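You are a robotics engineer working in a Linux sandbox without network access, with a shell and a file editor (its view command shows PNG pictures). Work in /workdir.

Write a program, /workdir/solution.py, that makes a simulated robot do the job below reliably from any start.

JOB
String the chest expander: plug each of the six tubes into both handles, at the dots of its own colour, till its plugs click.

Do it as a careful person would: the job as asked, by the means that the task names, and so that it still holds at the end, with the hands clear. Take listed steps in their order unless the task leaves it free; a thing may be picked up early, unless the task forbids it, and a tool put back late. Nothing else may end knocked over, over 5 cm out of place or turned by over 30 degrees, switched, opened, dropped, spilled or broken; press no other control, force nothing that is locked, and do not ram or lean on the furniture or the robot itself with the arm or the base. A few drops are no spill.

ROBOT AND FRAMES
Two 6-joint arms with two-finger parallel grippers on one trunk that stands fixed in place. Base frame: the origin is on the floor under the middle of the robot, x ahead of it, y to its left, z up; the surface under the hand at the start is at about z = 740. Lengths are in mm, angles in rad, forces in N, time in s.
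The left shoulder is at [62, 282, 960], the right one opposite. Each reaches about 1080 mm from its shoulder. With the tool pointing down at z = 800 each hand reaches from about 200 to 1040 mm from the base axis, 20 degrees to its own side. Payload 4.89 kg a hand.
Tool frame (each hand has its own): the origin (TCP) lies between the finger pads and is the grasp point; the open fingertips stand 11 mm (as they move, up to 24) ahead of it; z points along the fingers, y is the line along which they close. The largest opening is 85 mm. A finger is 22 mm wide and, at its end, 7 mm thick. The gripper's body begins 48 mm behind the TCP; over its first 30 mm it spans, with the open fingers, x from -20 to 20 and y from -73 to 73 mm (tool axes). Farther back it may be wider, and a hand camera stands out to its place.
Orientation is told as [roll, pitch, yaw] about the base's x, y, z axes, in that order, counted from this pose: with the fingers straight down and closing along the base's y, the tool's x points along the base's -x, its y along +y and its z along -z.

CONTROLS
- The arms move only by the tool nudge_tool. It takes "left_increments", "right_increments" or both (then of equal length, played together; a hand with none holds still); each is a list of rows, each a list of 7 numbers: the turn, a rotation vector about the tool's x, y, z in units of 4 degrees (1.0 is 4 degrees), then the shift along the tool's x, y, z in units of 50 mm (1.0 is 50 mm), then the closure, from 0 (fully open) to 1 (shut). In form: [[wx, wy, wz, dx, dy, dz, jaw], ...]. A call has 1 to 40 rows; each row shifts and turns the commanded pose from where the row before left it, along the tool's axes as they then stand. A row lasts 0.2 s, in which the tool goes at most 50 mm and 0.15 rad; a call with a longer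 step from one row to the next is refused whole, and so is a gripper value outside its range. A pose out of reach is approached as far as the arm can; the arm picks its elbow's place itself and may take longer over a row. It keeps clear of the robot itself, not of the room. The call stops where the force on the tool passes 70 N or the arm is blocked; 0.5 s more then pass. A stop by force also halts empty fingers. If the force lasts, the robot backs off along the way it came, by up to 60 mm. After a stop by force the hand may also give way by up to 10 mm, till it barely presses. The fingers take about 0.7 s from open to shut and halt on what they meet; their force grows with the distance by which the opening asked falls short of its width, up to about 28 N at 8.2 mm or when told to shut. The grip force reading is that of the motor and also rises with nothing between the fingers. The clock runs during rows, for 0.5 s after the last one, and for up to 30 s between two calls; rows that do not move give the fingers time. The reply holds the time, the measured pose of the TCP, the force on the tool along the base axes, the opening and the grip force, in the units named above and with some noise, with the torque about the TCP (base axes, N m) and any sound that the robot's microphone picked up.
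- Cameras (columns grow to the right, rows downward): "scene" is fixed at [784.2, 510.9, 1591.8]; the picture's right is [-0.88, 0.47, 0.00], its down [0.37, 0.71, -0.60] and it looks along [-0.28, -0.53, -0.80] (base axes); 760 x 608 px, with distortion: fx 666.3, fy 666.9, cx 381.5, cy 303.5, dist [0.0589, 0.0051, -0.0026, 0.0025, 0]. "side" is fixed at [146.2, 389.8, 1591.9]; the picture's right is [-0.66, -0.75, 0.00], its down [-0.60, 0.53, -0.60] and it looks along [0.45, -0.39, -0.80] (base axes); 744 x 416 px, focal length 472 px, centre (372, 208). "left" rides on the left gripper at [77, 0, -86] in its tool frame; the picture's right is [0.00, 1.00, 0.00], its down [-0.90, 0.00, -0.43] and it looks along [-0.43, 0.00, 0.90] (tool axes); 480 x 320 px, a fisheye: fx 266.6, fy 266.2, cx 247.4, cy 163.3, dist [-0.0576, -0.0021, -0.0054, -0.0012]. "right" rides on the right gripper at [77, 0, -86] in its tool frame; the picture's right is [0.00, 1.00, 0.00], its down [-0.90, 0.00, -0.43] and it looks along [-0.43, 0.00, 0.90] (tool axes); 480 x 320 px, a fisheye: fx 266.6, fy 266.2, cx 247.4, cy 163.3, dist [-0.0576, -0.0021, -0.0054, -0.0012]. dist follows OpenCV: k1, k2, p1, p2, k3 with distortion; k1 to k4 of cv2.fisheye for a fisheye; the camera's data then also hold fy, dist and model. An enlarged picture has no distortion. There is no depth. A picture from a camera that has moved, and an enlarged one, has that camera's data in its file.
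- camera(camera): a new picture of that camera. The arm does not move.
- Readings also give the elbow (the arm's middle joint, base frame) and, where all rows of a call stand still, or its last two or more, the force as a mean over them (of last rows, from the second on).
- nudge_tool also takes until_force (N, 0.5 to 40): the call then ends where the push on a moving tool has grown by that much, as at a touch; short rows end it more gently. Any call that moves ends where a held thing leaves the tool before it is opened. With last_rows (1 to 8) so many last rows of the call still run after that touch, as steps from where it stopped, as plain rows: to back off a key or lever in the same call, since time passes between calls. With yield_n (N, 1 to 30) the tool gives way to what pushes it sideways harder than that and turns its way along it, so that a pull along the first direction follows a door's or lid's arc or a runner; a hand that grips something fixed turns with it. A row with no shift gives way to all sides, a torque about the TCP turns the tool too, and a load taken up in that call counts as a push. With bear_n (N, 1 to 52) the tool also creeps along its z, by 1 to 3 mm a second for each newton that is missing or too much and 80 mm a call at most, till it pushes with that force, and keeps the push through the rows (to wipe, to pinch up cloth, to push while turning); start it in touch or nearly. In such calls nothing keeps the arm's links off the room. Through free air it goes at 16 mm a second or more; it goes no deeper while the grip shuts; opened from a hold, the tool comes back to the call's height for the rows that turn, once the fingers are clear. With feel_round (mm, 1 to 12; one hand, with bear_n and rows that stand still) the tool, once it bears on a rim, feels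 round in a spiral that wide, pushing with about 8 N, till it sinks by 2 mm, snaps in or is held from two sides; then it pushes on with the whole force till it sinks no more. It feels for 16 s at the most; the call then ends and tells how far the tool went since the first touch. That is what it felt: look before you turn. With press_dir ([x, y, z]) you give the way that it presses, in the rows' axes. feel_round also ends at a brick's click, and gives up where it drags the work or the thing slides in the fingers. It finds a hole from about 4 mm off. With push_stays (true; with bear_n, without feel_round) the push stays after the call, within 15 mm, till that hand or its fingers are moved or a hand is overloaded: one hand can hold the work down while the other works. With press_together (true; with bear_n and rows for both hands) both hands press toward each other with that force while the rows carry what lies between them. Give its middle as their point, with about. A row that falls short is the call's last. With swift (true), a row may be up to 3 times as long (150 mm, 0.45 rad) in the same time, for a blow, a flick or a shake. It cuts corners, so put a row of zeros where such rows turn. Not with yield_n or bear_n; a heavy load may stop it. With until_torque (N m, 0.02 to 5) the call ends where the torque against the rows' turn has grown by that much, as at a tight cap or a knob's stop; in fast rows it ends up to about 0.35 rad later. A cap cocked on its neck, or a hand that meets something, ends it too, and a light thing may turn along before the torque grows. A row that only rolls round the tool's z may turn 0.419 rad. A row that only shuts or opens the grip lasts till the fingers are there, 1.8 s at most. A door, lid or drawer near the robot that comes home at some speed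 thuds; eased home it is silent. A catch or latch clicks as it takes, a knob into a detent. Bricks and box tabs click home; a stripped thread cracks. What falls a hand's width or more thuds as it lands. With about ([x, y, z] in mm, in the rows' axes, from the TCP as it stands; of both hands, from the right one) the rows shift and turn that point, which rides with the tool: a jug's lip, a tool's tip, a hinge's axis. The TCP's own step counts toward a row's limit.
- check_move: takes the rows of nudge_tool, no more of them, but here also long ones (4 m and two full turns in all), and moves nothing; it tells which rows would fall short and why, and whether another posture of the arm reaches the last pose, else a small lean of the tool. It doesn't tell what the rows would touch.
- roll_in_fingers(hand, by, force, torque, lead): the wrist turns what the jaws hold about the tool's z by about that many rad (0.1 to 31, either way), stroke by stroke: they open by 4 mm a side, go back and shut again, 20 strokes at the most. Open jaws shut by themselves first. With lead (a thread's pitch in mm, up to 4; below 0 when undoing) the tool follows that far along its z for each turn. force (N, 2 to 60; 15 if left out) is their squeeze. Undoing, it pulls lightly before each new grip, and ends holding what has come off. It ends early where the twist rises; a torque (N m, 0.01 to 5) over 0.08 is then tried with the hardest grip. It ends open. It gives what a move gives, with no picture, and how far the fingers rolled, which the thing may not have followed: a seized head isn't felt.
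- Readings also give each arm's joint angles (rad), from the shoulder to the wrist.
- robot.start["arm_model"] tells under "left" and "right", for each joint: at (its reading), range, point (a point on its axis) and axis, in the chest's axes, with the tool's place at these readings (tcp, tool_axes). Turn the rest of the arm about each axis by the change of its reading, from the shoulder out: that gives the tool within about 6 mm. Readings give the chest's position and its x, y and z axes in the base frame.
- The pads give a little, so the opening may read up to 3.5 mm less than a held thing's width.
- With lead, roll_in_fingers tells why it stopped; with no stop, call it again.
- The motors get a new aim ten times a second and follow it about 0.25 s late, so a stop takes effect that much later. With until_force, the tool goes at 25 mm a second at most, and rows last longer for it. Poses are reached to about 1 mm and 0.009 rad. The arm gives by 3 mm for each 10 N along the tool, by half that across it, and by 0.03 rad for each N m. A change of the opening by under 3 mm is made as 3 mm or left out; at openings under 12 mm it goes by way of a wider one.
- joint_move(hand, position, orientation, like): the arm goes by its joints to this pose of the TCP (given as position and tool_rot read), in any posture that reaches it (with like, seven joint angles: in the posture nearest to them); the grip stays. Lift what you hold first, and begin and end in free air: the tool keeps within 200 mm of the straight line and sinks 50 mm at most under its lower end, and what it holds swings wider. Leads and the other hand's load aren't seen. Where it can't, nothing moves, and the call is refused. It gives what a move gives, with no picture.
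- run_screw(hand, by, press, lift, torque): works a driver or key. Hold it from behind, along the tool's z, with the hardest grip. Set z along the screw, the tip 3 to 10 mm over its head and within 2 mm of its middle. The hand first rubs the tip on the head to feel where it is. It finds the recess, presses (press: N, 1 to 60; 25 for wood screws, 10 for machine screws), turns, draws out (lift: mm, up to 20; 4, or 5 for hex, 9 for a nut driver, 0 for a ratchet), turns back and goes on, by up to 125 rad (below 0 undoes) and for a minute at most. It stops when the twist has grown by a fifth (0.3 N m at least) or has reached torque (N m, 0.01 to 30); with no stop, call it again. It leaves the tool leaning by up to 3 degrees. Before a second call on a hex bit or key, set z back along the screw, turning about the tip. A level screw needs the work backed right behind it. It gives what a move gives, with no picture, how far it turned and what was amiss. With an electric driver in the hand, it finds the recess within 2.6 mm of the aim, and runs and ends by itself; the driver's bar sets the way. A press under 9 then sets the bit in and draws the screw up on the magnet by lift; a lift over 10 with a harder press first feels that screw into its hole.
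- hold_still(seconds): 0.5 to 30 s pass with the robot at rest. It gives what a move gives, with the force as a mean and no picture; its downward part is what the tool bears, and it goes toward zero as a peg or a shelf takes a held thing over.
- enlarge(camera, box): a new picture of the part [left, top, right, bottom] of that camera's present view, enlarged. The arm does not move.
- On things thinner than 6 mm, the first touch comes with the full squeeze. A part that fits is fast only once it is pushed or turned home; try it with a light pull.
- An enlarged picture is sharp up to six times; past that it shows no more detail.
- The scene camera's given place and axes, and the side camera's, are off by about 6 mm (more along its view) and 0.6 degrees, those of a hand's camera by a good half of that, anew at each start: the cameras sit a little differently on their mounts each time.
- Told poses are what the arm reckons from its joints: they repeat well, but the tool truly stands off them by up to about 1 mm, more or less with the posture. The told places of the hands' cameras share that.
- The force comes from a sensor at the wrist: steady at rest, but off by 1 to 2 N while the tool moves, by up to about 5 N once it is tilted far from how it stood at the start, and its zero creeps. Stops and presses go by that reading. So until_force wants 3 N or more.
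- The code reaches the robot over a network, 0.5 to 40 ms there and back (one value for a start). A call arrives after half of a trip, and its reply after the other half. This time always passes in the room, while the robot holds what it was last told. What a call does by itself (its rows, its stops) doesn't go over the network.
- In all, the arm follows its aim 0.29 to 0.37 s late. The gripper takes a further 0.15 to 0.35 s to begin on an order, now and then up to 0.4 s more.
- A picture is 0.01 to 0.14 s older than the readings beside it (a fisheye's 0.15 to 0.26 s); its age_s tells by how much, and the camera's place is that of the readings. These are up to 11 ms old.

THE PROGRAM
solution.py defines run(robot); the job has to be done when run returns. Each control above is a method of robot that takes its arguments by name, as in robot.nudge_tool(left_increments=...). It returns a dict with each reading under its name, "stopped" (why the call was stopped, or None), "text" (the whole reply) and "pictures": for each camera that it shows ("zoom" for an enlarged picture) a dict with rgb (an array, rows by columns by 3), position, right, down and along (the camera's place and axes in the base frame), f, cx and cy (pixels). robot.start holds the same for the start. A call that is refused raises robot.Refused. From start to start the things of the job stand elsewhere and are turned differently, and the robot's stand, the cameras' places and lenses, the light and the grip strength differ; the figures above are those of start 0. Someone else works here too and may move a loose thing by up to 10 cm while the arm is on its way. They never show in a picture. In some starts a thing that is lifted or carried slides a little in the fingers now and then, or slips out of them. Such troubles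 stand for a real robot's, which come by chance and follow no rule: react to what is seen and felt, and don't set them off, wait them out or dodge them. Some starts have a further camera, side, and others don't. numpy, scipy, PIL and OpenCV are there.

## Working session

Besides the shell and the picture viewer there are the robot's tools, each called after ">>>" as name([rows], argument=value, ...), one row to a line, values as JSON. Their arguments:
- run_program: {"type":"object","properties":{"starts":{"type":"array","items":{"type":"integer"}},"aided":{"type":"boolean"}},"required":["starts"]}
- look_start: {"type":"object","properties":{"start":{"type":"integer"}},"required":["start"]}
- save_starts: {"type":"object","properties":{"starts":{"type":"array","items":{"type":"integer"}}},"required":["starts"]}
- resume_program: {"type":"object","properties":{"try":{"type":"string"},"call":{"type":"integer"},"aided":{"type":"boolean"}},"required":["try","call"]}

Start 0 reads:
t: 0.0
left_position: [545.2, 293.1, 1097.4]
left_tool_rot: [0.0, 0.002, 0.002]
left_force: [0.0, 0.0, 0.0]
left_torque: [0.0, 0.0, 0.0]
left_gripper_width: 85.3
left_grip_force: 0.1
left_joint angles: [-0.016, -0.014, 0.0, 1.7, 1.686, 1.571, -0.012]
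left_elbow: [54.0, 413.1, 1385.3]
right_position: [574.1, -270.8, 1044.7]
right_tool_rot: [0.0, 0.002, 0.0]
right_force: [0.0, 0.0, 0.0]
right_torque: [0.0, 0.0, 0.0]
right_gripper_width: 85.3
right_grip_force: 0.0
right_joint angles: [0.03, 0.091, 0.0, 1.728, 1.817, 1.571, 0.03]
right_elbow: [98.0, -412.1, 1383.1]
chest position: [-0.3, 0.2, 960.0]
chest axes: [[1.0, 0.0, 0.0], [0.0, 1.0, 0.0], [0.0, 0.0, 1.0]]
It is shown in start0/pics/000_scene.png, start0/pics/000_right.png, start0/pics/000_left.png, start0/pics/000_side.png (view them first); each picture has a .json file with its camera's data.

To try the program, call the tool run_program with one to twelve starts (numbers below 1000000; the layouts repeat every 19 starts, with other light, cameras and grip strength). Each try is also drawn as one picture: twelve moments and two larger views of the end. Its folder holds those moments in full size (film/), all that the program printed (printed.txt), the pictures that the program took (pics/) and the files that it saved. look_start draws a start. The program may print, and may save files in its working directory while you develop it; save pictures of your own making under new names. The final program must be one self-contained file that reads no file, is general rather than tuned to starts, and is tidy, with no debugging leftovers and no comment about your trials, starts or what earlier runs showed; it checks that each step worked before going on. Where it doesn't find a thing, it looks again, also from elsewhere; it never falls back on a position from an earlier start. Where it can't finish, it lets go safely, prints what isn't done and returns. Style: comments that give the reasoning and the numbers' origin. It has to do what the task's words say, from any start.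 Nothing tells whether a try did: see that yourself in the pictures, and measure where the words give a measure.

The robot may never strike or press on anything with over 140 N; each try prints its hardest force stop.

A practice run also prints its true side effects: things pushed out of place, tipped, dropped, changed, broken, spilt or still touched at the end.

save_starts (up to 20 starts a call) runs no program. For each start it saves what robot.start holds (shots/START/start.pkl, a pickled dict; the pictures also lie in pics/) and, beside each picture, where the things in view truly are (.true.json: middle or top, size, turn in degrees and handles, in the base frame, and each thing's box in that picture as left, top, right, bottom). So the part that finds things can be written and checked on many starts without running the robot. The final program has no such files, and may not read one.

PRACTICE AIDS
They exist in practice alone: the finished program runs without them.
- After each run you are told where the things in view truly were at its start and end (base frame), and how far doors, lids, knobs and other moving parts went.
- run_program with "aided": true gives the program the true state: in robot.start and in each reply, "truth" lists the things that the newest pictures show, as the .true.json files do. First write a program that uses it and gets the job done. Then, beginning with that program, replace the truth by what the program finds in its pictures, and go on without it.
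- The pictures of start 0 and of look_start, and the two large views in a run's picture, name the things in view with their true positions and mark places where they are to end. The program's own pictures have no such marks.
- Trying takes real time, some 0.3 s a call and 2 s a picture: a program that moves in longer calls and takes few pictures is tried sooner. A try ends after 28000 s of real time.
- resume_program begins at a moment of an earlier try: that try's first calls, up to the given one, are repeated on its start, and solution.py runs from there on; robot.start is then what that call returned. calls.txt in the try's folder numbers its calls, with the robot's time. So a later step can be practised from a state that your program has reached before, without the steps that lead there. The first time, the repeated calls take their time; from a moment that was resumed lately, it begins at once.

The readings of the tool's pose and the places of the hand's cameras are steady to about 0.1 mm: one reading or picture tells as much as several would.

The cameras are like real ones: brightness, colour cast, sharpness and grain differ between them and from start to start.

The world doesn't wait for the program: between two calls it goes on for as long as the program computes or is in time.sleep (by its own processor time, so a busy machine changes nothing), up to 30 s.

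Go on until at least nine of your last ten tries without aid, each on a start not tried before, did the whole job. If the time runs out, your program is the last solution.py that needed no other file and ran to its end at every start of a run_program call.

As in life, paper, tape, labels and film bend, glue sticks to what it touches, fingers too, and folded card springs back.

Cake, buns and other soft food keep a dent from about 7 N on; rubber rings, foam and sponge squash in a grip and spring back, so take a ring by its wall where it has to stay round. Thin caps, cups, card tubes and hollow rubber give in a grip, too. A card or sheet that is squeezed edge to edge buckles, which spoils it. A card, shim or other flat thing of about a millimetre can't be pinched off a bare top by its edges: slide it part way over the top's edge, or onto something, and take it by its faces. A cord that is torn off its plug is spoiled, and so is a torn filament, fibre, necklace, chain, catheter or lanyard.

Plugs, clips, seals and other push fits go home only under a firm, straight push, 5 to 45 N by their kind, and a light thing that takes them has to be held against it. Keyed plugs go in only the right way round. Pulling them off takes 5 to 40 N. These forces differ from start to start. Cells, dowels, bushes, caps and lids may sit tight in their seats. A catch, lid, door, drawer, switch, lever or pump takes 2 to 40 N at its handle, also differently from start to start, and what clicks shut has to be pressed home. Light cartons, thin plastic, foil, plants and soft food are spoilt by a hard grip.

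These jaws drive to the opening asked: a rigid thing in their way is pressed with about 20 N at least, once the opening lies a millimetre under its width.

```bash
cd /workdir; ls -laR . | head -50; for f in start0/pics/*.json; do echo $f; cat $f; echo; done; nproc; python3 -V
```

```text
.:
total 16
drwxr-xr-x  4 agent agent 4096 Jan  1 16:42 .
drwxr-xr-x 22 root  root  4096 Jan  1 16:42 ..
drwxr-xr-x  2 agent agent 4096 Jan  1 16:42 pics
drwxr-xr-x  3 agent agent 4096 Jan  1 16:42 start0

./pics:
total 8
drwxr-xr-x 2 agent agent 4096 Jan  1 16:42 .
drwxr-xr-x 4 agent agent 4096 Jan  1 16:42 ..

./start0:
total 12
drwxr-xr-x 3 agent agent 4096 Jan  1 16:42 .
drwxr-xr-x 4 agent agent 4096 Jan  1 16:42 ..
drwxr-xr-x 2 agent agent 4096 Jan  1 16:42 pics

./start0/pics:
total 1460
drwxr-xr-x 2 agent agent   4096 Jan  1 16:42 .
drwxr-xr-x 3 agent agent   4096 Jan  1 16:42 ..
-rw-r--r-- 1 agent agent    273 Jan  1  1970 000_left.json
-rw-r--r-- 1 agent agent 207656 Jan  1  1970 000_left.png
-rw-r--r-- 1 agent agent    271 Jan  1  1970 000_right.json
-rw-r--r-- 1 agent agent 227451 Jan  1  1970 000_right.png
-rw-r--r-- 1 agent agent    271 Jan  1  1970 000_scene.json
-rw-r--r-- 1 agent agent 587515 Jan  1  1970 000_scene.png
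-rw-r--r-- 1 agent agent    197 Jan  1  1970 000_side.json
-rw-r--r-- 1 agent agent 438456 Jan  1  1970 000_side.png
start0/pics/000_left.json
{"position": [469.2, 294.0, 1184.4], "right": [-0.0025, 1.0, -0.0002], "down": [0.9033, 0.0023, 0.4291], "along": [0.4291, 0.0009, -0.9033], "f": 266.6, "cx": 247.4, "cy": 163.3, "fy": 266.2, "dist": [-0.0576, -0.0021, -0.0054, -0.0012], "model": "fisheye", "age_s": 0.202}
start0/pics/000_right.json
{"position": [496.9, -271.5, 1129.7], "right": [-0.0, 1.0, 0.0011], "down": [0.9034, -0.0004, 0.4287], "along": [0.4287, 0.0011, -0.9034], "f": 266.6, "cx": 247.4, "cy": 163.3, "fy": 266.2, "dist": [-0.0576, -0.0021, -0.0054, -0.0012], "model": "fisheye", "age_s": 0.224}
start0/pics/000_scene.json
{"position": [784.2, 510.9, 1591.8], "right": [-0.8846, 0.4663, 0.0], "down": [0.374, 0.7095, -0.5973], "along": [-0.2785, -0.5284, -0.802], "f": 666.3, "cx": 381.5, "cy": 303.5, "fy": 666.9, "dist": [0.0589, 0.0051, -0.0026, 0.0025, 0], "model": "radial", "age_s": 0.08}
start0/pics/000_side.json
{"position": [146.2, 389.8, 1591.9], "right": [-0.6578, -0.7532, 0.0], "down": [-0.6029, 0.5265, -0.5994], "along": [0.4515, -0.3943, -0.8004], "f": 471.8, "cx": 372.0, "cy": 208.0, "age_s": 0.083}
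2
Python 3.13.15
```

View /workdir/start0/pics/000_scene.png

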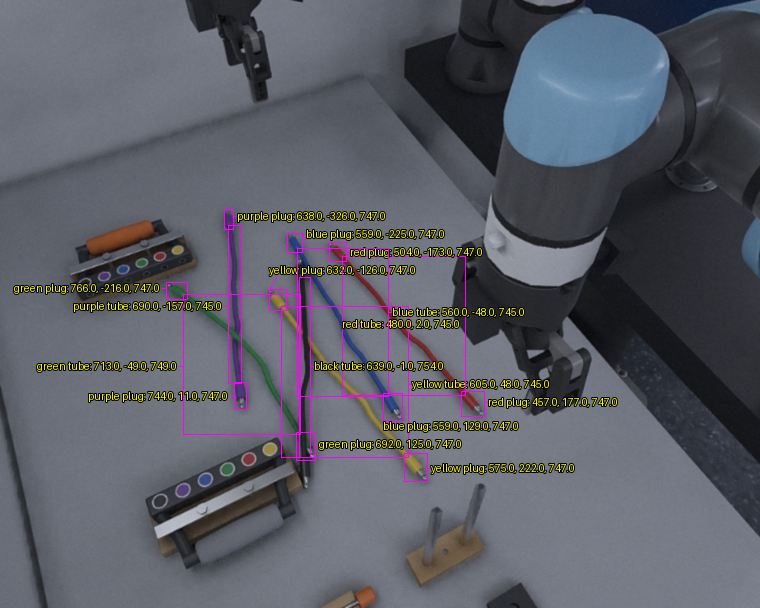

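View /workdir/start0/pics/000_right.png

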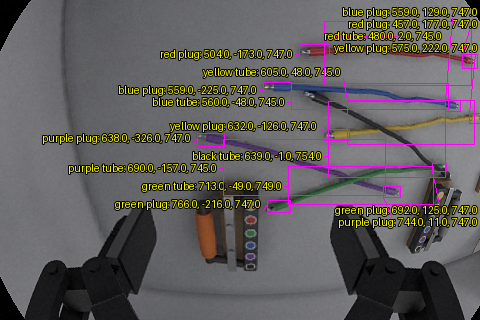

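View /workdir/start0/pics/000_left.png

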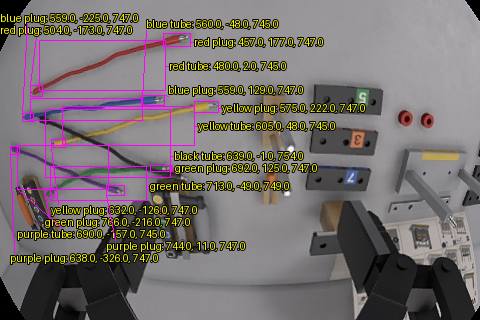

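View /workdir/start0/pics/000_side.png

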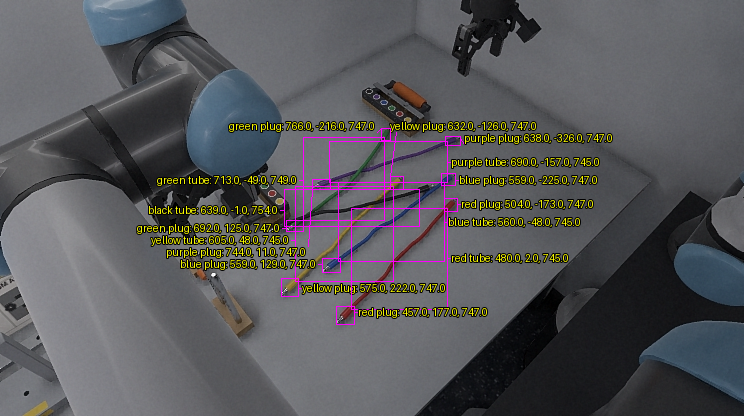

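>>> save_starts(starts=[0,1,2,3,4,5,6,7,8,9,10,11,12,13,14,15,16,17,18])

```text
shots/0: start.pkl, pics/000_scene.true.json, pics/000_right.true.json, pics/000_left.true.json, pics/000_side.true.json
shots/1: start.pkl, pics/000_scene.true.json, pics/000_right.true.json, pics/000_left.true.json, pics/000_side.true.json
shots/2: start.pkl, pics/000_scene.true.json, pics/000_right.true.json, pics/000_left.true.json, pics/000_side.true.json
shots/3: start.pkl, pics/000_scene.true.json, pics/000_right.true.json, pics/000_left.true.json, pics/000_side.true.json
shots/4: start.pkl, pics/000_scene.true.json, pics/000_right.true.json, pics/000_left.true.json, pics/000_side.true.json
shots/5: start.pkl, pics/000_scene.true.json, pics/000_right.true.json, pics/000_left.true.json, pics/000_side.true.json
shots/6: start.pkl, pics/000_scene.true.json, pics/000_right.true.json, pics/000_left.true.json, pics/000_side.true.json
shots/7: start.pkl, pics/000_scene.true.json, pics/000_right.true.json, pics/000_left.true.json, pics/000_side.true.json
shots/8: start.pkl, pics/000_scene.true.json, pics/000_right.true.json, pics/000_left.true.json, pics/000_side.true.json
shots/9: start.pkl, pics/000_scene.true.json, pics/000_right.true.json, pics/000_left.true.json, pics/000_side.true.json
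shots/10: start.pkl, pics/000_scene.true.json, pics/000_right.true.json, pics/000_left.true.json, pics/000_side.true.json
shots/11: start.pkl, pics/000_scene.true.json, pics/000_right.true.json, pics/000_left.true.json, pics/000_side.true.json
shots/12: start.pkl, pics/000_scene.true.json, pics/000_right.true.json, pics/000_left.true.json, pics/000_side.true.json
shots/13: start.pkl, pics/000_scene.true.json, pics/000_right.true.json, pics/000_left.true.json, pics/000_side.true.json
shots/14: start.pkl, pics/000_scene.true.json, pics/000_right.true.json, pics/000_left.true.json, pics/000_side.true.json
shots/15: start.pkl, pics/000_scene.true.json, pics/000_right.true.json, pics/000_left.true.json, pics/000_side.true.json
shots/16: start.pkl, pics/000_scene.true.json, pics/000_right.true.json, pics/000_left.true.json, pics/000_side.true.json
shots/17: start.pkl, pics/000_scene.true.json, pics/000_right.true.json, pics/000_left.true.json, pics/000_side.true.json
shots/18: start.pkl, pics/000_scene.true.json, pics/000_right.true.json, pics/000_left.true.json, pics/000_side.true.json
```

```bash
cd /workdir; ls shots/0 shots/0/pics; cat shots/0/pics/000_scene.true.json; echo; python3 -c "
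import pickle
s=pickle.load(open('shots/0/start.pkl','rb'))
for k,v in s.items():
    if k=='pictures':
        for c,p in v.items(): print(c,{a:(b.shape if a=='rgb' else b) for a,b in p.items()})
    else: print(k,':',v)
"; pip list 2>/dev/null
```

```text
shots/0:
pics
start.pkl

shots/0/pics:
000_left.json
000_left.png
000_left.true.json
000_right.json
000_right.png
000_right.true.json
000_scene.json
000_scene.png
000_scene.true.json
000_side.json
000_side.png
000_side.true.json
{"time_s": 0.0, "things": [{"name": "yellow tube", "centre": [605.0, 48.0, 745.0], "corners": [[578.0, 204.0, 747.0], [630.0, -108.0, 747.0], [630.0, -108.0, 747.0], [578.0, 204.0, 747.0]], "top_z": 747.0, "box": [281, 306, 408, 457]}, {"name": "yellow plug", "centre": [575.0, 222.0, 747.0], "size": [14.0, 14.0, 41.0], "yaw": -171.0, "tilt": 90, "foot_top_z": [740.0, 755.0], "box": [404, 453, 427, 481]}, {"name": "yellow plug", "centre": [632.0, -126.0, 747.0], "size": [14.0, 14.0, 41.0], "yaw": 7.0, "tilt": 90, "foot_top_z": [739.0, 755.0], "box": [269, 289, 286, 310]}, {"name": "red tube", "centre": [480.0, 2.0, 745.0], "corners": [[459.0, 159.0, 747.0], [501.0, -154.0, 747.0], [501.0, -154.0, 747.0], [459.0, 159.0, 747.0]], "top_z": 747.0, "box": [342, 256, 465, 395]}, {"name": "red plug", "centre": [457.0, 177.0, 747.0], "size": [14.0, 14.0, 41.0], "yaw": -172.0, "tilt": 90, "foot_top_z": [740.0, 754.0], "box": [461, 391, 484, 416]}, {"name": "red plug", "centre": [504.0, -173.0, 747.0], "size": [14.0, 14.0, 41.0], "yaw": 8.0, "tilt": 90, "foot_top_z": [740.0, 754.0], "box": [329, 242, 346, 261]}, {"name": "green tube", "centre": [713.0, -49.0, 749.0], "corners": [[693.0, 107.0, 747.0], [758.0, -199.0, 748.0], [758.0, -199.0, 748.0], [693.0, 107.0, 747.0]], "top_z": 752.0, "box": [183, 294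, 300, 434]}, {"name": "green plug", "centre": [692.0, 125.0, 747.0], "size": [14.0, 14.0, 41.0], "yaw": -177.0, "tilt": 90, "foot_top_z": [738.0, 755.0], "box": [296, 432, 315, 460]}, {"name": "green plug", "centre": [766.0, -216.0, 747.0], "size": [14.0, 14.0, 41.0], "yaw": 13.0, "tilt": 87, "foot_top_z": [738.0, 757.0], "box": [166, 282, 187, 299]}, {"name": "blue tube", "centre": [560.0, -48.0, 745.0], "corners": [[559.0, 110.0, 747.0], [559.0, -206.0, 747.0], [559.0, -206.0, 747.0], [559.0, 110.0, 747.0]], "top_z": 747.0, "box": [297, 248, 388, 396]}, {"name": "blue plug", "centre": [559.0, 129.0, 747.0], "size": [14.0, 14.0, 41.0], "yaw": 0.0, "tilt": 90, "foot_top_z": [738.0, 755.0], "box": [383, 393, 402, 420]}, {"name": "blue plug", "centre": [559.0, -225.0, 747.0], "size": [14.0, 14.0, 41.0], "yaw": -180.0, "tilt": 90, "foot_top_z": [738.0, 755.0], "box": [287, 233, 302, 252]}, {"name": "purple tube", "centre": [690.0, -157.0, 745.0], "corners": [[642.0, -308.0, 747.0], [642.0, -308.0, 747.0], [739.0, -7.0, 747.0], [739.0, -7.0, 747.0]], "top_z": 747.0, "box": [228, 225, 241, 383]}, {"name": "purple plug", "centre": [744.0, 11.0, 747.0], "size": [14.0, 14.0, 41.0], "yaw": 166.0, "tilt": 90, "foot_top_z": [740.0, 754.0], "box": [234, 382, 246, 409]}, {"name": "purple plug", "centre": [638.0, -326.0, 747.0], "size": [14.0, 14.0, 41.0], "yaw": -14.0, "tilt": 90, "foot_top_z": [740.0, 754.0], "box": [224, 209, 233, 229]}, {"name": "black tube", "centre": [639.0, -1.0, 754.0], "corners": [[579.0, -147.0, 747.0], [579.0, -147.0, 747.0], [702.0, 143.0, 753.0], [702.0, 143.0, 753.0]], "top_z": 760.0, "box": [299, 277, 310, 457]}]}
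stopped : None
text : t: 0.0
left_position: [545.2, 293.1, 1097.4]
left_tool_rot: [0.0, 0.002, 0.002]
left_force: [0.0, 0.0, 0.0]
left_torque: [0.0, 0.0, 0.0]
left_gripper_width: 85.3
left_grip_force: 0.1
left_joint angles: [-0.016, -0.014, 0.0, 1.7, 1.686, 1.571, -0.012]
left_elbow: [54.0, 413.1, 1385.3]
right_position: [574.1, -270.8, 1044.7]
right_tool_rot: [0.0, 0.002, 0.0]
right_force: [0.0, 0.0, 0.0]
right_torque: [0.0, 0.0, 0.0]
right_gripper_width: 85.3
right_grip_force: 0.0
right_joint angles: [0.03, 0.091, 0.0, 1.728, 1.817, 1.571, 0.03]
right_elbow: [98.0, -412.1, 1383.1]
chest position: [-0.3, 0.2, 960.0]
chest axes: [[1.0, 0.0, 0.0], [0.0, 1.0, 0.0], [0.0, 0.0, 1.0]]
t : 0.0
left_position : [545.2, 293.1, 1097.4]
left_tool_rot : [0.0, 0.002, 0.002]
left_force : [0.0, 0.0, 0.0]
left_torque : [0.0, 0.0, 0.0]
left_gripper_width : 85.3
left_grip_force : 0.1
left_joint angles : [-0.016, -0.014, 0.0, 1.7, 1.686, 1.571, -0.012]
left_elbow : [54.0, 413.1, 1385.3]
right_position : [574.1, -270.8, 1044.7]
right_tool_rot : [0.0, 0.002, 0.0]
right_force : [0.0, 0.0, 0.0]
right_torque : [0.0, 0.0, 0.0]
right_gripper_width : 85.3
right_grip_force : 0.0
right_joint angles : [0.03, 0.091, 0.0, 1.728, 1.817, 1.571, 0.03]
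right_elbow : [98.0, -412.1, 1383.1]
chest position : [-0.3, 0.2, 960.0]
chest axes : [[1.0, 0.0, 0.0], [0.0, 1.0, 0.0], [0.0, 0.0, 1.0]]
scene {'position': array([ 784.2,  510.9, 1591.8]), 'right': array([-0.8846,  0.4663,  0.    ]), 'down': array([ 0.374 ,  0.7095, -0.5973]), 'along': array([-0.2785, -0.5284, -0.802 ]), 'f': 666.3, 'cx': 381.5, 'cy': 303.5, 'fy': 666.9, 'dist': array([ 0.0589,  0.0051, -0.0026,  0.0025,  0.    ]), 'model': 'radial', 'age_s': 0.08, 'rgb': (608, 760, 3)}
right {'position': array([ 496.9, -271.5, 1129.7]), 'right': array([-0.    ,  1.    ,  0.0011]), 'down': array([ 9.034e-01, -4.000e-04,  4.287e-01]), 'along': array([ 0.4287,  0.0011, -0.9034]), 'f': 266.6, 'cx': 247.4, 'cy': 163.3, 'fy': 266.2, 'dist': array([-0.0576, -0.0021, -0.0054, -0.0012]), 'model': 'fisheye', 'age_s': 0.224, 'rgb': (320, 480, 3)}
left {'position': array([ 469.2,  294. , 1184.4]), 'right': array([-2.5e-03,  1.0e+00, -2.0e-04]), 'down': array([0.9033, 0.0023, 0.4291]), 'along': array([ 4.291e-01,  9.000e-04, -9.033e-01]), 'f': 266.6, 'cx': 247.4, 'cy': 163.3, 'fy': 266.2, 'dist': array([-0.0576, -0.0021, -0.0054, -0.0012]), 'model': 'fisheye', 'age_s': 0.202, 'rgb': (320, 480, 3)}
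side {'position': array([ 146.2,  389.8, 1591.9]), 'right': array([-0.6578, -0.7532,  0.    ]), 'down': array([-0.6029,  0.5265, -0.5994]), 'along': array([ 0.4515, -0.3943, -0.8004]), 'f': 471.8, 'cx': 372.0, 'cy': 208.0, 'age_s': 0.083, 'rgb': (416, 744, 3)}
arm_model : {'left': {'at': [-0.01501, -0.01344, 0.0, 1.70047, 1.68599, 1.57045, -0.01292], 'range': [[-2.96706, 2.96706], [-1.65806, 1.95477], [0.0, 0.0], [0.03491, 2.86234], [-1.15192, 4.76475], [-2.96706, 2.96706], [-3.05433, 3.05433]], 'point': [[60.0, 420.0, 0.0], [62.1, 282.0, 0.0], [62.1, 282.0, 0.0], [54.4, 412.9, 425.0], [443.7, 418.7, 379.5], [445.6, 291.7, 379.5], [545.5, 293.2, 279.4]], 'axis': [[0.0, 0.0, -1.0], [-0.0149, 0.9999, 0.0], [0.0, 0.0, 0.0], [-0.0149, 0.9999, 0.0], [0.0149, -0.9999, 0.0], [0.9999, 0.0149, -0.001], [0.001, 0.0004, 1.0]], 'slides': [False, False, False, False, False, False, False], 'tcp': [545.4, 293.1, 137.3], 'tool_axes': [[-1.0, -0.002, 0.001], [-0.002, 1.0, -0.0004], [-0.001, -0.0004, -1.0]]}, 'right': {'at': [0.0288, 0.09111, 0.0, 1.7277, 1.81741, 1.56992, 0.0295], 'range': [[-2.96706, 2.96706], [-1.65806, 1.95477], [0.0, 0.0], [0.03491, 2.86234], [-1.15192, 4.76475], [-2.96706, 2.96706], [-3.05433, 3.05433]], 'point': [[60.0, -420.0, 0.0], [56.0, -282.1, 0.0], [56.0, -282.1, 0.0], [98.5, -411.9, 423.2], [478.3, -400.9, 327.0], [474.6, -274.0, 327.0], [574.4, -271.0, 226.9]], 'axis': [[0.0, 0.0, 1.0], [-0.0289, 0.9996, 0.0], [0.0, 0.0, 0.0], [-0.0289, 0.9996, 0.0], [0.0289, -0.9996, 0.0], [-0.9996, -0.0289, 0.0015], [-0.0015, 0.0008, -1.0]], 'slides': [False, False, False, False, False, False, False], 'tcp': [574.2, -270.9, 84.8], 'tool_axes': [[-1.0, 0.0006, 0.0015], [0.0006, 1.0, 0.0008], [-0.0015, 0.0008, -1.0]]}}
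```

View /workdir/shots/0/pics/000_scene.png

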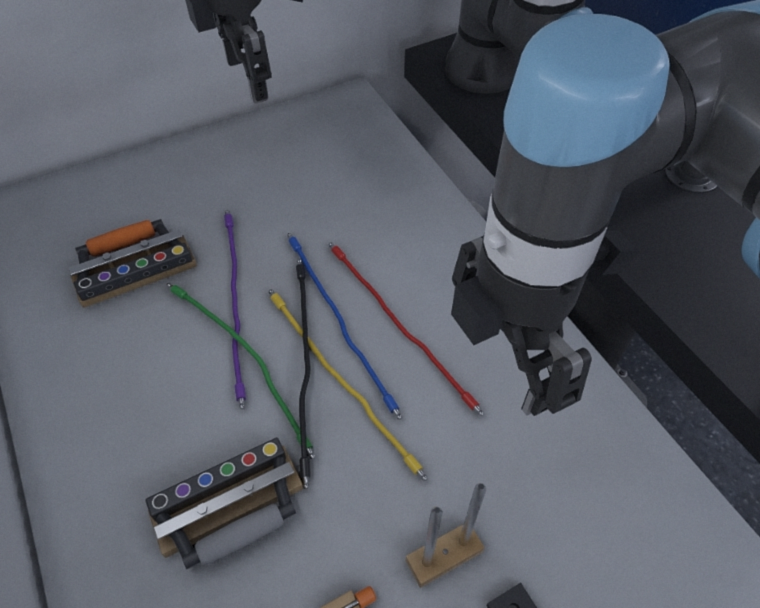

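```bash
cd /workdir; mkdir -p v; cat > mont.py <<'E'
import sys,cv2,numpy as np
def mont(files,out,cols,scale=1.0,labels=None):
    ims=[cv2.imread(f) if isinstance(f,str) else f for f in files]
    ims=[cv2.resize(i,None,fx=scale,fy=scale,interpolation=cv2.INTER_AREA if scale<1 else cv2.INTER_CUBIC) for i in ims]
    h=max(i.shape[0] for i in ims);w=max(i.shape[1] for i in ims)
    rows=(len(ims)+cols-1)//cols
    M=np.zeros((rows*h,cols*w,3),np.uint8)
    for k,i in enumerate(ims):
        M[k//cols*h:k//cols*h+i.shape[0],k%cols*w:k%cols*w+i.shape[1]]=i
        l=labels[k] if labels else (files[k][-30:] if isinstance(files[k],str) else str(k))
        cv2.putText(M,l,(k%cols*w+4,k//cols*h+14),0,0.45,(0,255,255),1)
    cv2.imwrite(out,M)
if __name__=='__main__':
    mont(sys.argv[4:],sys.argv[1],int(sys.argv[2]),float(sys.argv[3]))
E
python3 mont.py v/a.png 3 0.8 shots/{1,2,3,4,5,6}/pics/000_scene.png;python3 mont.py v/b.png 3 0.8 shots/{7,8,9,10,11,12}/pics/000_scene.png;python3 mont.py v/c.png 3 0.8 shots/{13,14,15,16,17,18}/pics/000_scene.png; python3 -c "
import cv2,scipy,numpy,PIL;print(cv2.__version__,scipy.__version__,numpy.__version__)"
```

```text
4.12.0 1.16.1 2.3.5
```

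View /workdir/v/a.png

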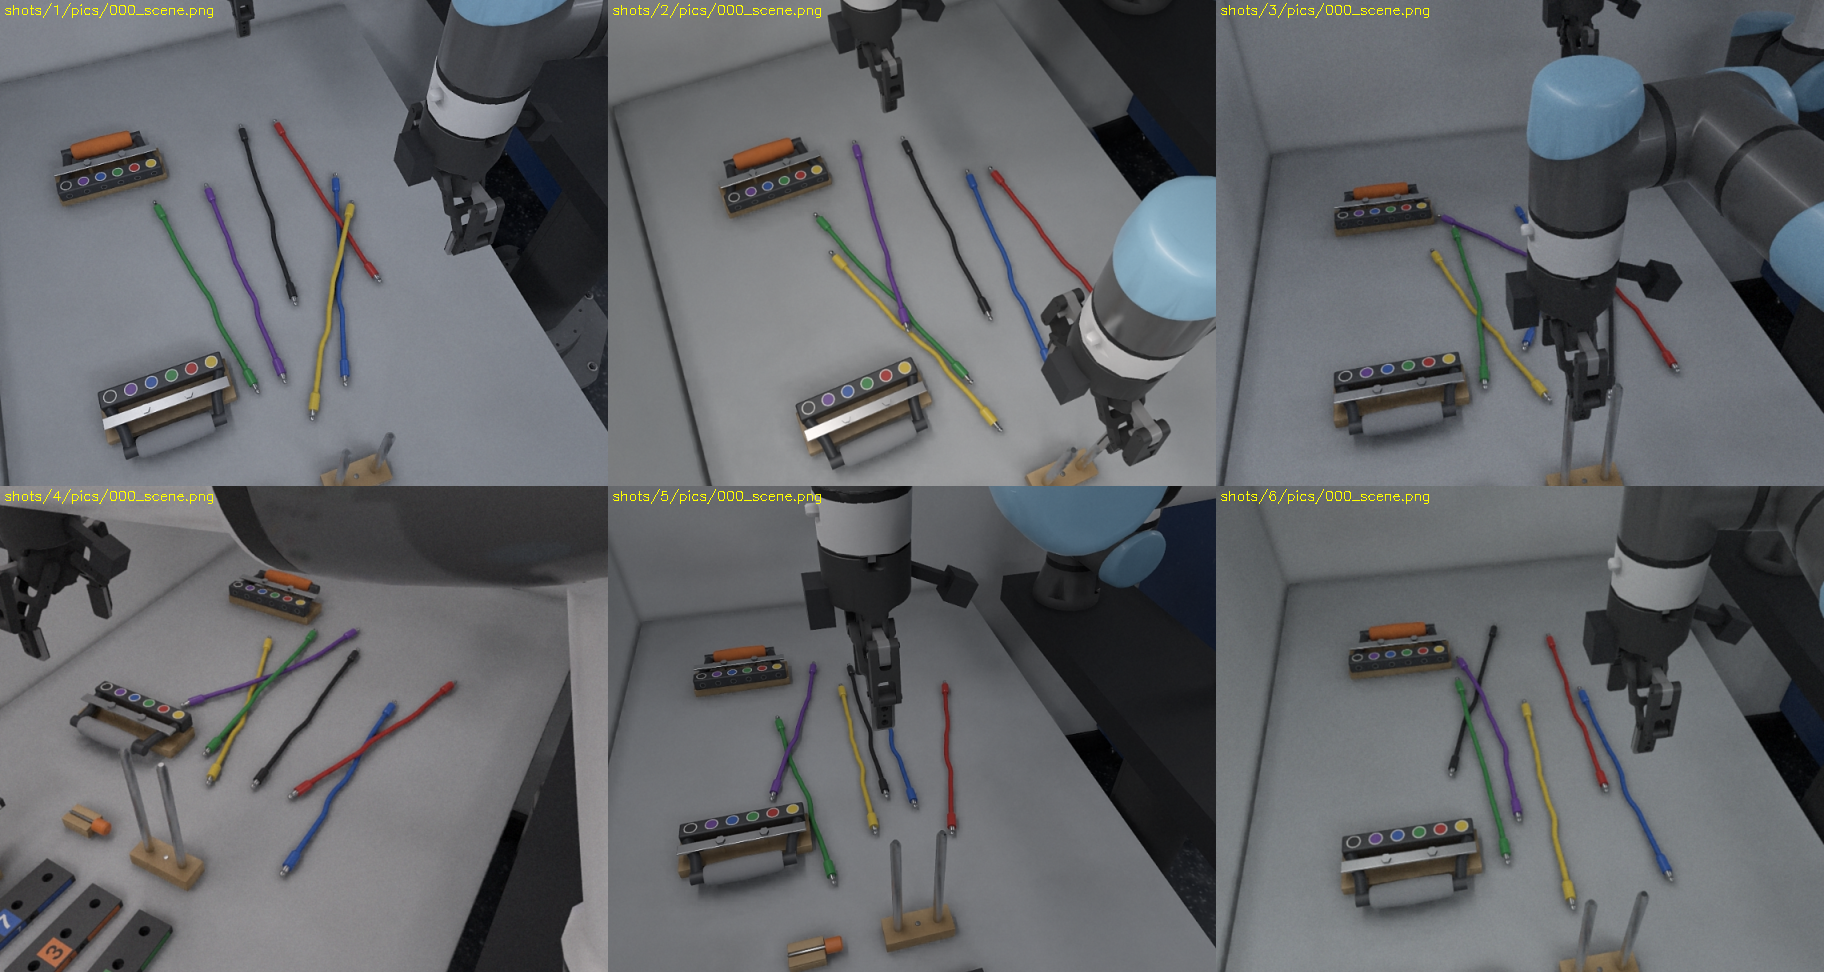

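View /workdir/v/b.png

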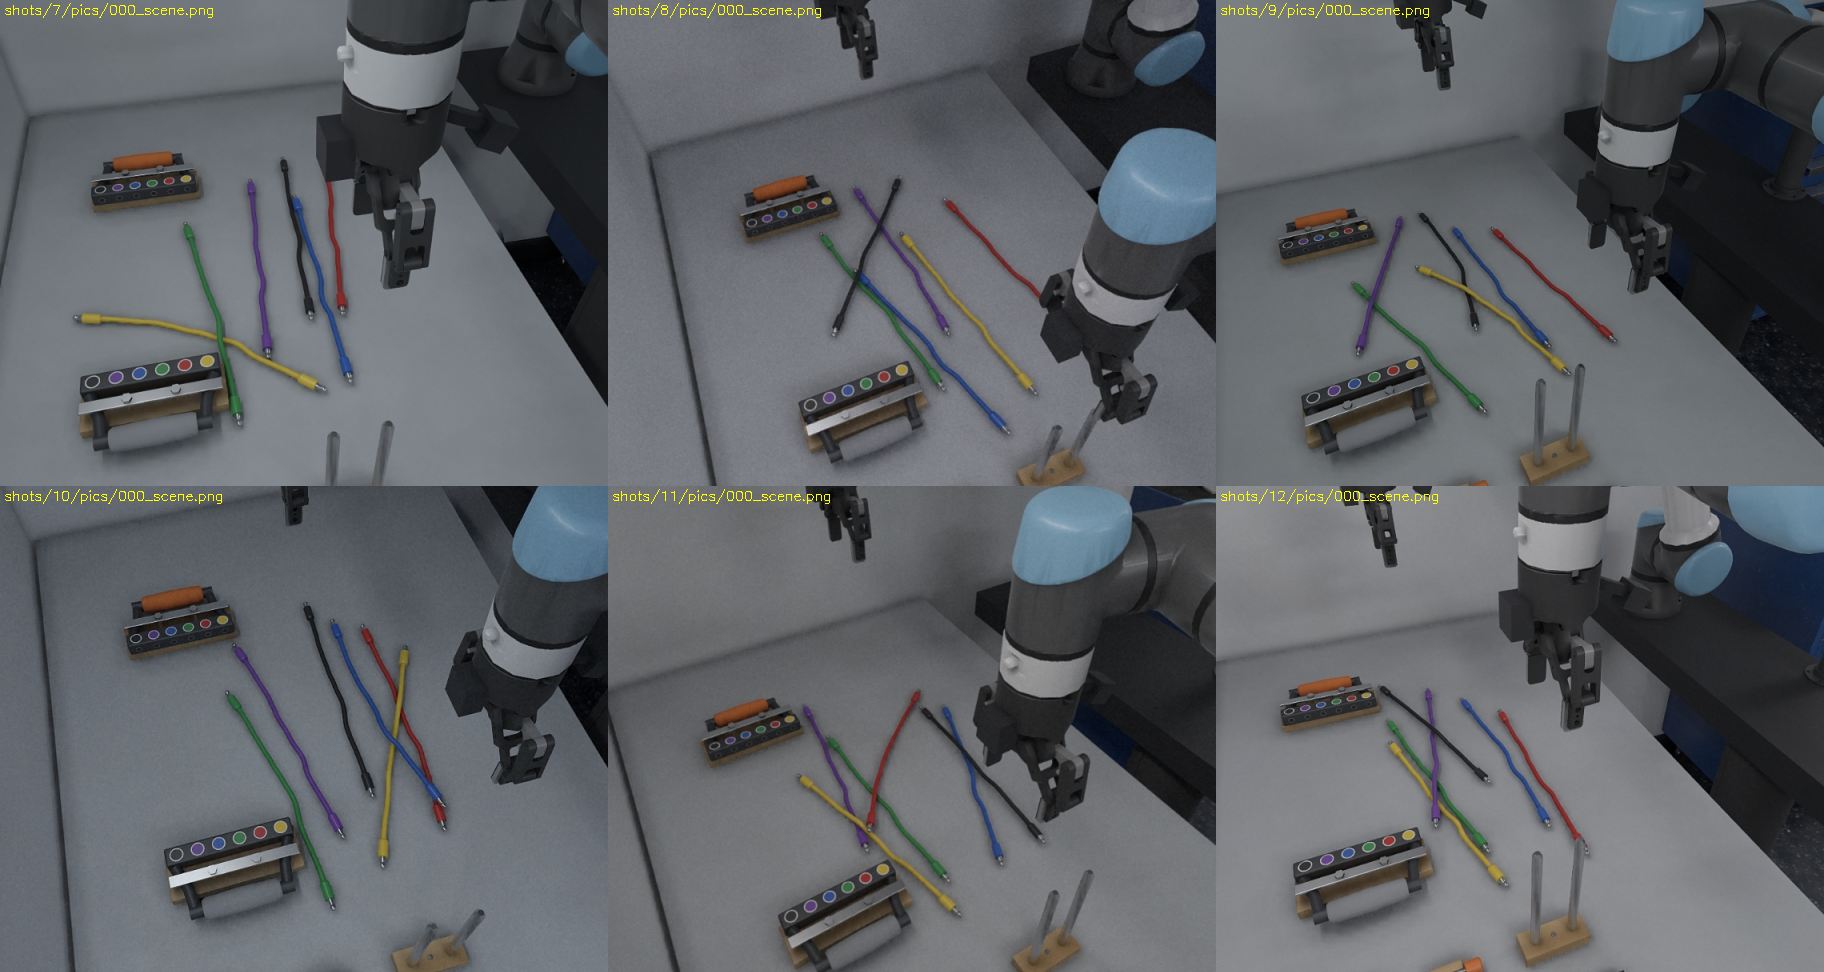

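View /workdir/v/c.png

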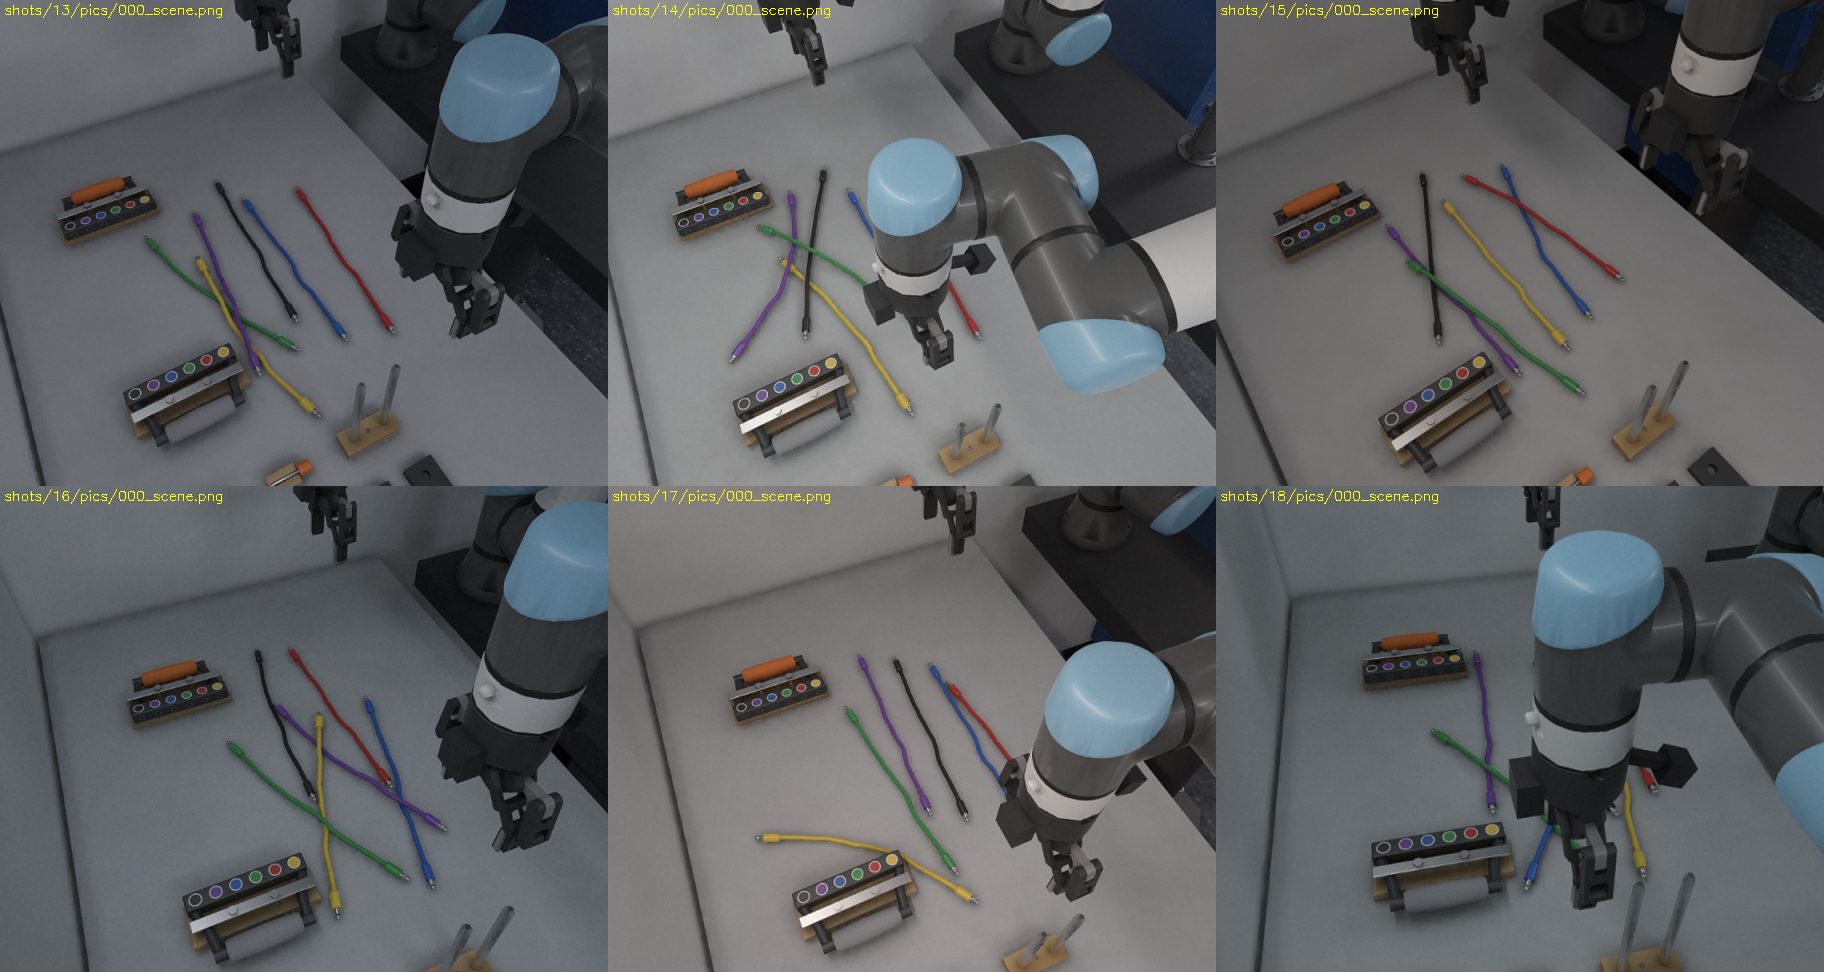

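```bash
cd /workdir; python3 -c "
import json,pickle,glob,numpy as np
for s in range(19):
    st=pickle.load(open(f'shots/{s}/start.pkl','rb'))
    print('==',s,st['left_position'],st['left_tool_rot'],st['right_position'],st['right_tool_rot'],st['chest position'],st['chest axes'][0],list(st['pictures']), st['pictures']['scene']['position'], st['pictures']['scene']['rgb'].shape, st['pictures']['left']['rgb'].shape,st['pictures']['left']['f'],st['pictures']['left'].get('model'))
    T={}
    for f in glob.glob(f'shots/{s}/pics/*.true.json'):
        for t in json.load(open(f))['things']:
            T[(t['name'],tuple(t['centre']))]=t
    print('  ',set(k[0] for k in T if 'plug' not in k[0] and 'tube' not in k[0]), ' '.join(f\"{k[0][:3]}{[int(x) for x in k[1]]}\" for k in sorted(T) if 'plug' in k[0]).replace(', ',','))
"
```

```text
== 0 [545.2, 293.1, 1097.4] [0.0, 0.002, 0.002] [574.1, -270.8, 1044.7] [0.0, 0.002, 0.0] [-0.3, 0.2, 960.0] [1.0, 0.0, 0.0] ['scene', 'right', 'left', 'side'] [ 784.2  510.9 1591.8] (608, 760, 3) (320, 480, 3) 266.6 fisheye
   set() blu[559,-225,747] blu[559,129,747] gre[692,125,747] gre[766,-216,747] pur[638,-326,747] pur[744,11,747] red[457,177,747] red[504,-173,747] yel[575,222,747] yel[632,-126,747]
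== 1 [569.8, 170.2, 1102.0] [-0.003, 0.0, 0.002] [652.8, -310.6, 1012.3] [0.0, -0.002, 0.002] [0.2, 0.1, 959.9] [1.0, 0.0004, 0.0] ['scene', 'right', 'left', 'side'] [ 828.1  454.5 1615.7] (608, 760, 3) (320, 480, 3) 266.6 fisheye
   set() blu[540,-139,747] blu[658,194,747] gre[791,159,747] gre[850,-189,747] pur[747,158,747] pur[759,-194,747] red[550,53,747] red[594,-297,747] yel[538,-76,749] yel[719,225,747]
== 2 [681.4, 310.1, 1069.4] [0.0, 0.0, 0.0] [688.8, -208.2, 998.6] [0.0, 0.0, 0.0] [-0.0, -0.0, 959.9] [1.0, 0.0, 0.0] ['scene', 'right', 'left', 'side'] [ 907.7  421.7 1666.8] (608, 760, 3) (320, 480, 3) 266.6 fisheye
   set() blu[542,-163,747] blu[584,187,747] gre[709,153,747] gre[813,-184,747] pur[703,-306,747] pur[756,43,753] red[452,197,747] red[498,-153,747] yel[701,231,747] yel[814,-103,747]
== 3 [695.8, 364.3, 1015.3] [0.0, 0.0, 0.0] [520.7, -206.8, 1046.1] [0.0, 0.0, 0.0] [-0.0, -0.0, 960.0] [1.0, 0.0, 0.0] ['scene', 'right', 'left', 'side'] [ 829.9  748.6 1494.4] (608, 760, 3) (320, 480, 3) 266.6 fisheye
   set() blu[602,-255,747] blu[664,82,747] gre[735,-213,747] gre[742,139,747] pur[528,16,747] pur[747,-259,747] red[462,170,747] red[547,-170,747] yel[665,182,747] yel[779,-153,747]
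== 4 [651.7, 197.2, 1047.5] [-0.002, 0.002, 0.0] [565.3, -368.5, 1078.2] [-0.004, -0.001, 0.0] [0.0, 0.1, 960.0] [1.0, 0.0004, 0.0] ['scene', 'right', 'left', 'side'] [ 160.9  575.5 1408.7] (608, 760, 3) (320, 480, 3) 266.6 fisheye
   set() blu[413,161,747] blu[423,-192,747] gre[628,30,747] gre[641,-322,747] pur[577,-365,747] pur[720,-46,747] red[358,-294,747] red[464,42,747] yel[591,78,747] yel[700,-257,747]
== 5 [628.0, 209.1, 1086.2] [0.0, -0.002, 0.0] [554.0, -236.6, 1060.0] [0.002, 0.0, 0.0] [-0.2, -0.1, 960.1] [1.0, 0.0, 0.0] ['scene', 'right', 'left', 'side'] [ 698.7  633.5 1406.6] (608, 760, 3) (320, 480, 3) 266.6 fisheye
   set() blu[552,66,747] blu[554,-287,747] gre[699,173,747] gre[749,-176,747] pur[668,-344,747] pur[767,-6,747] red[415,-209,747] red[506,132,747] yel[620,-251,747] yel[624,103,747]
== 6 [602.3, 177.0, 1028.6] [0.0, 0.0, 0.0] [584.8, -295.0, 1088.4] [0.0, 0.0, 0.002] [-0.0, 0.0, 960.1] [1.0, 0.0004, 0.0] ['scene', 'right', 'left', 'side'] [ 790.2  576.5 1463.7] (608, 760, 3) (320, 480, 3) 266.6 fisheye
   set() blu[523,215,747] blu[550,-137,747] gre[734,152,747] gre[762,-200,747] pur[706,87,747] pur[752,-261,747] red[567,57,747] red[575,-296,747] yel[655,-121,747] yel[660,232,747]
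== 7 [617.2, 239.8, 1086.4] [0.0, -0.002, 0.001] [609.2, -321.4, 1098.4] [-0.002, 0.0, 0.002] [-0.0, -0.1, 959.9] [1.0, 0.0004, 0.0] ['scene', 'right', 'left', 'side'] [ 754.9  598.7 1450.4] (608, 760, 3) (320, 480, 3) 266.6 fisheye
   set() blu[605,-200,747] blu[606,153,747] gre[761,182,747] gre[798,-168,747] pur[678,-260,747] pur[706,92,747] red[526,-308,747] red[585,40,747] yel[657,164,747] yel[955,-13,747]
== 8 [611.7, 269.6, 1038.2] [0.0, 0.0, 0.002] [644.9, -343.1, 1053.6] [0.0, -0.002, 0.002] [0.2, 0.1, 959.8] [1.0, 0.0004, 0.0] ['scene', 'right', 'left', 'side'] [ 877.   464.3 1600.9] (608, 760, 3) (320, 480, 3) 266.6 fisheye
   set() blu[630,195,747] blu[732,-143,747] gre[689,94,747] gre[766,-250,747] pur[637,8,747] pur[669,-344,747] red[441,104,747] red[511,-242,747] yel[560,155,747] yel[624,-192,747]
== 9 [544.5, 268.3, 1020.9] [0.0, 0.0, 0.0] [612.8, -227.0, 1089.9] [-0.001, 0.0, 0.0] [0.0, 0.1, 960.1] [1.0, 0.0, 0.0] ['scene', 'right', 'left', 'side'] [ 850.2  667.7 1436.7] (608, 760, 3) (320, 480, 3) 266.6 fisheye
   set() blu[567,135,747] blu[605,-216,747] gre[715,208,747] gre[832,-125,747] pur[709,-302,747] pur[854,19,747] red[460,169,747] red[526,-177,747] yel[566,198,747] yel[705,-124,747]
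== 10 [528.0, 187.9, 1036.5] [0.0, 0.0, 0.0] [638.3, -202.6, 1060.2] [0.0, 0.0, 0.0] [0.0, -0.0, 959.9] [1.0, 0.0, 0.0] ['scene', 'right', 'left', 'side'] [ 792.1  462.3 1613.3] (608, 760, 3) (320, 480, 3) 266.6 fisheye
   set() blu[508,127,757] blu[554,-221,747] gre[699,222,747] gre[757,-125,747] pur[658,130,747] pur[725,-217,747] red[506,-195,747] red[511,158,747] yel[460,-133,747] yel[609,186,747]
== 11 [629.3, 151.9, 1044.4] [0.0, 0.0, 0.0] [574.7, -392.0, 1084.3] [-0.002, -0.002, 0.0] [-0.1, 0.1, 960.0] [1.0, 0.0004, 0.0] ['scene', 'right', 'left', 'side'] [ 918.2  420.6 1481.7] (608, 760, 3) (320, 480, 3) 266.6 fisheye
   set() blu[441,-260,747] blu[557,73,747] gre[654,55,747] gre[683,-297,747] pur[691,-408,747] pur[734,-58,747] red[468,-335,747] red[709,-80,758] yel[673,109,747] yel[767,-231,747]
== 12 [621.4, 194.1, 1070.2] [0.0, 0.0, 0.002] [702.0, -346.1, 1049.8] [-0.004, -0.002, 0.002] [0.0, 0.0, 960.3] [1.0, 0.0004, 0.0] ['scene', 'right', 'left', 'side'] [ 830.5  617.8 1401.4] (608, 760, 3) (320, 480, 3) 266.6 fisheye
   set() blu[575,91,747] blu[601,-261,747] gre[685,101,747] gre[758,-244,747] pur[665,-322,747] pur[739,22,747] red[543,-192,747] red[544,161,747] yel[682,168,747] yel[767,-175,747]
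== 13 [591.1, 332.2, 1066.0] [0.0, -0.002, 0.0] [531.4, -179.0, 1063.5] [0.0, 0.0, 0.0] [0.0, -0.1, 960.0] [1.0, 0.0, 0.0] ['scene', 'right', 'left', 'side'] [ 885.1  582.5 1596.8] (608, 760, 3) (320, 480, 3) 266.6 fisheye
   set() blu[594,166,747] blu[605,-187,747] gre[683,144,747] gre[813,-183,747] pur[711,-200,747] pur[748,150,747] red[496,-161,747] red[514,192,747] yel[705,259,747] yel[748,-89,747]
== 14 [631.9, 168.3, 1007.3] [0.0, 0.0, 0.002] [578.9, -343.1, 1017.9] [0.0, 0.0, 0.0] [-0.1, -0.0, 959.9] [1.0, 0.0004, 0.0] ['scene', 'right', 'left', 'side'] [ 759.5  418.4 1619.2] (608, 760, 3) (320, 480, 3) 266.6 fisheye
   set() blu[562,99,747] blu[567,-255,747] gre[576,48,747] gre[752,-255,748] pur[680,-307,747] pur[876,-31,747] red[481,-237,747] red[490,116,747] yel[657,180,747] yel[741,-161,747]
== 15 [528.0, 188.8, 1062.6] [0.0, 0.0, 0.0] [600.6, -203.1, 1003.3] [0.0, 0.0, 0.0] [-0.1, -0.1, 960.0] [1.0, 0.0, 0.0] ['scene', 'right', 'left', 'side'] [ 951.1  472.  1560.9] (608, 760, 3) (320, 480, 3) 266.6 fisheye
   set() blu[513,-213,747] blu[588,130,747] gre[688,225,747] gre[776,-115,749] pur[743,144,747] pur[770,-208,747] red[500,104,747] red[583,-238,747] yel[655,-200,747] yel[655,153,747]
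== 16 [538.6, 157.5, 1037.8] [0.0, -0.002, 0.0] [469.3, -370.6, 1020.9] [0.0, -0.002, 0.002] [-0.0, -0.1, 959.9] [1.0, 0.0004, 0.0] ['scene', 'right', 'left', 'side'] [ 813.7  379.1 1510.1] (608, 760, 3) (320, 480, 3) 266.6 fisheye
   set() blu[435,-243,747] blu[508,102,747] gre[548,79,747] gre[699,-239,747] pur[452,28,747] pur[592,-295,747] red[484,-78,747] red[513,-429,747] yel[536,-242,747] yel[652,90,747]
== 17 [665.6, 262.7, 1038.1] [0.0, 0.002, -0.002] [563.1, -204.0, 1102.2] [0.0, -0.002, 0.0] [-0.1, 0.0, 960.2] [1.0, 0.0, 0.0] ['scene', 'right', 'left', 'side'] [ 888.9  424.5 1629.7] (608, 760, 3) (320, 480, 3) 266.6 fisheye
   set() blu[552,125,747] blu[554,-228,747] gre[700,157,747] gre[748,-193,747] pur[680,-308,747] pur[693,45,747] red[485,181,747] red[538,-169,747] yel[699,213,747] yel[962,-9,747]
== 18 [696.0, 275.1, 993.9] [0.0, 0.0, 0.0] [595.3, -293.3, 1021.0] [0.0, 0.0, 0.0] [-0.1, -0.1, 960.1] [1.0, 0.0, 0.0] ['scene', 'right', 'left', 'side'] [ 812.5  603.7 1480.8] (608, 760, 3) (320, 480, 3) 266.6 fisheye
   set() blu[546,-183,747] blu[700,134,747] gre[604,141,747] gre[787,-159,747] pur[696,-354,747] pur[728,-2,747] red[486,9,747] red[502,-344,747] yel[450,-191,747] yel[549,145,747]
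```

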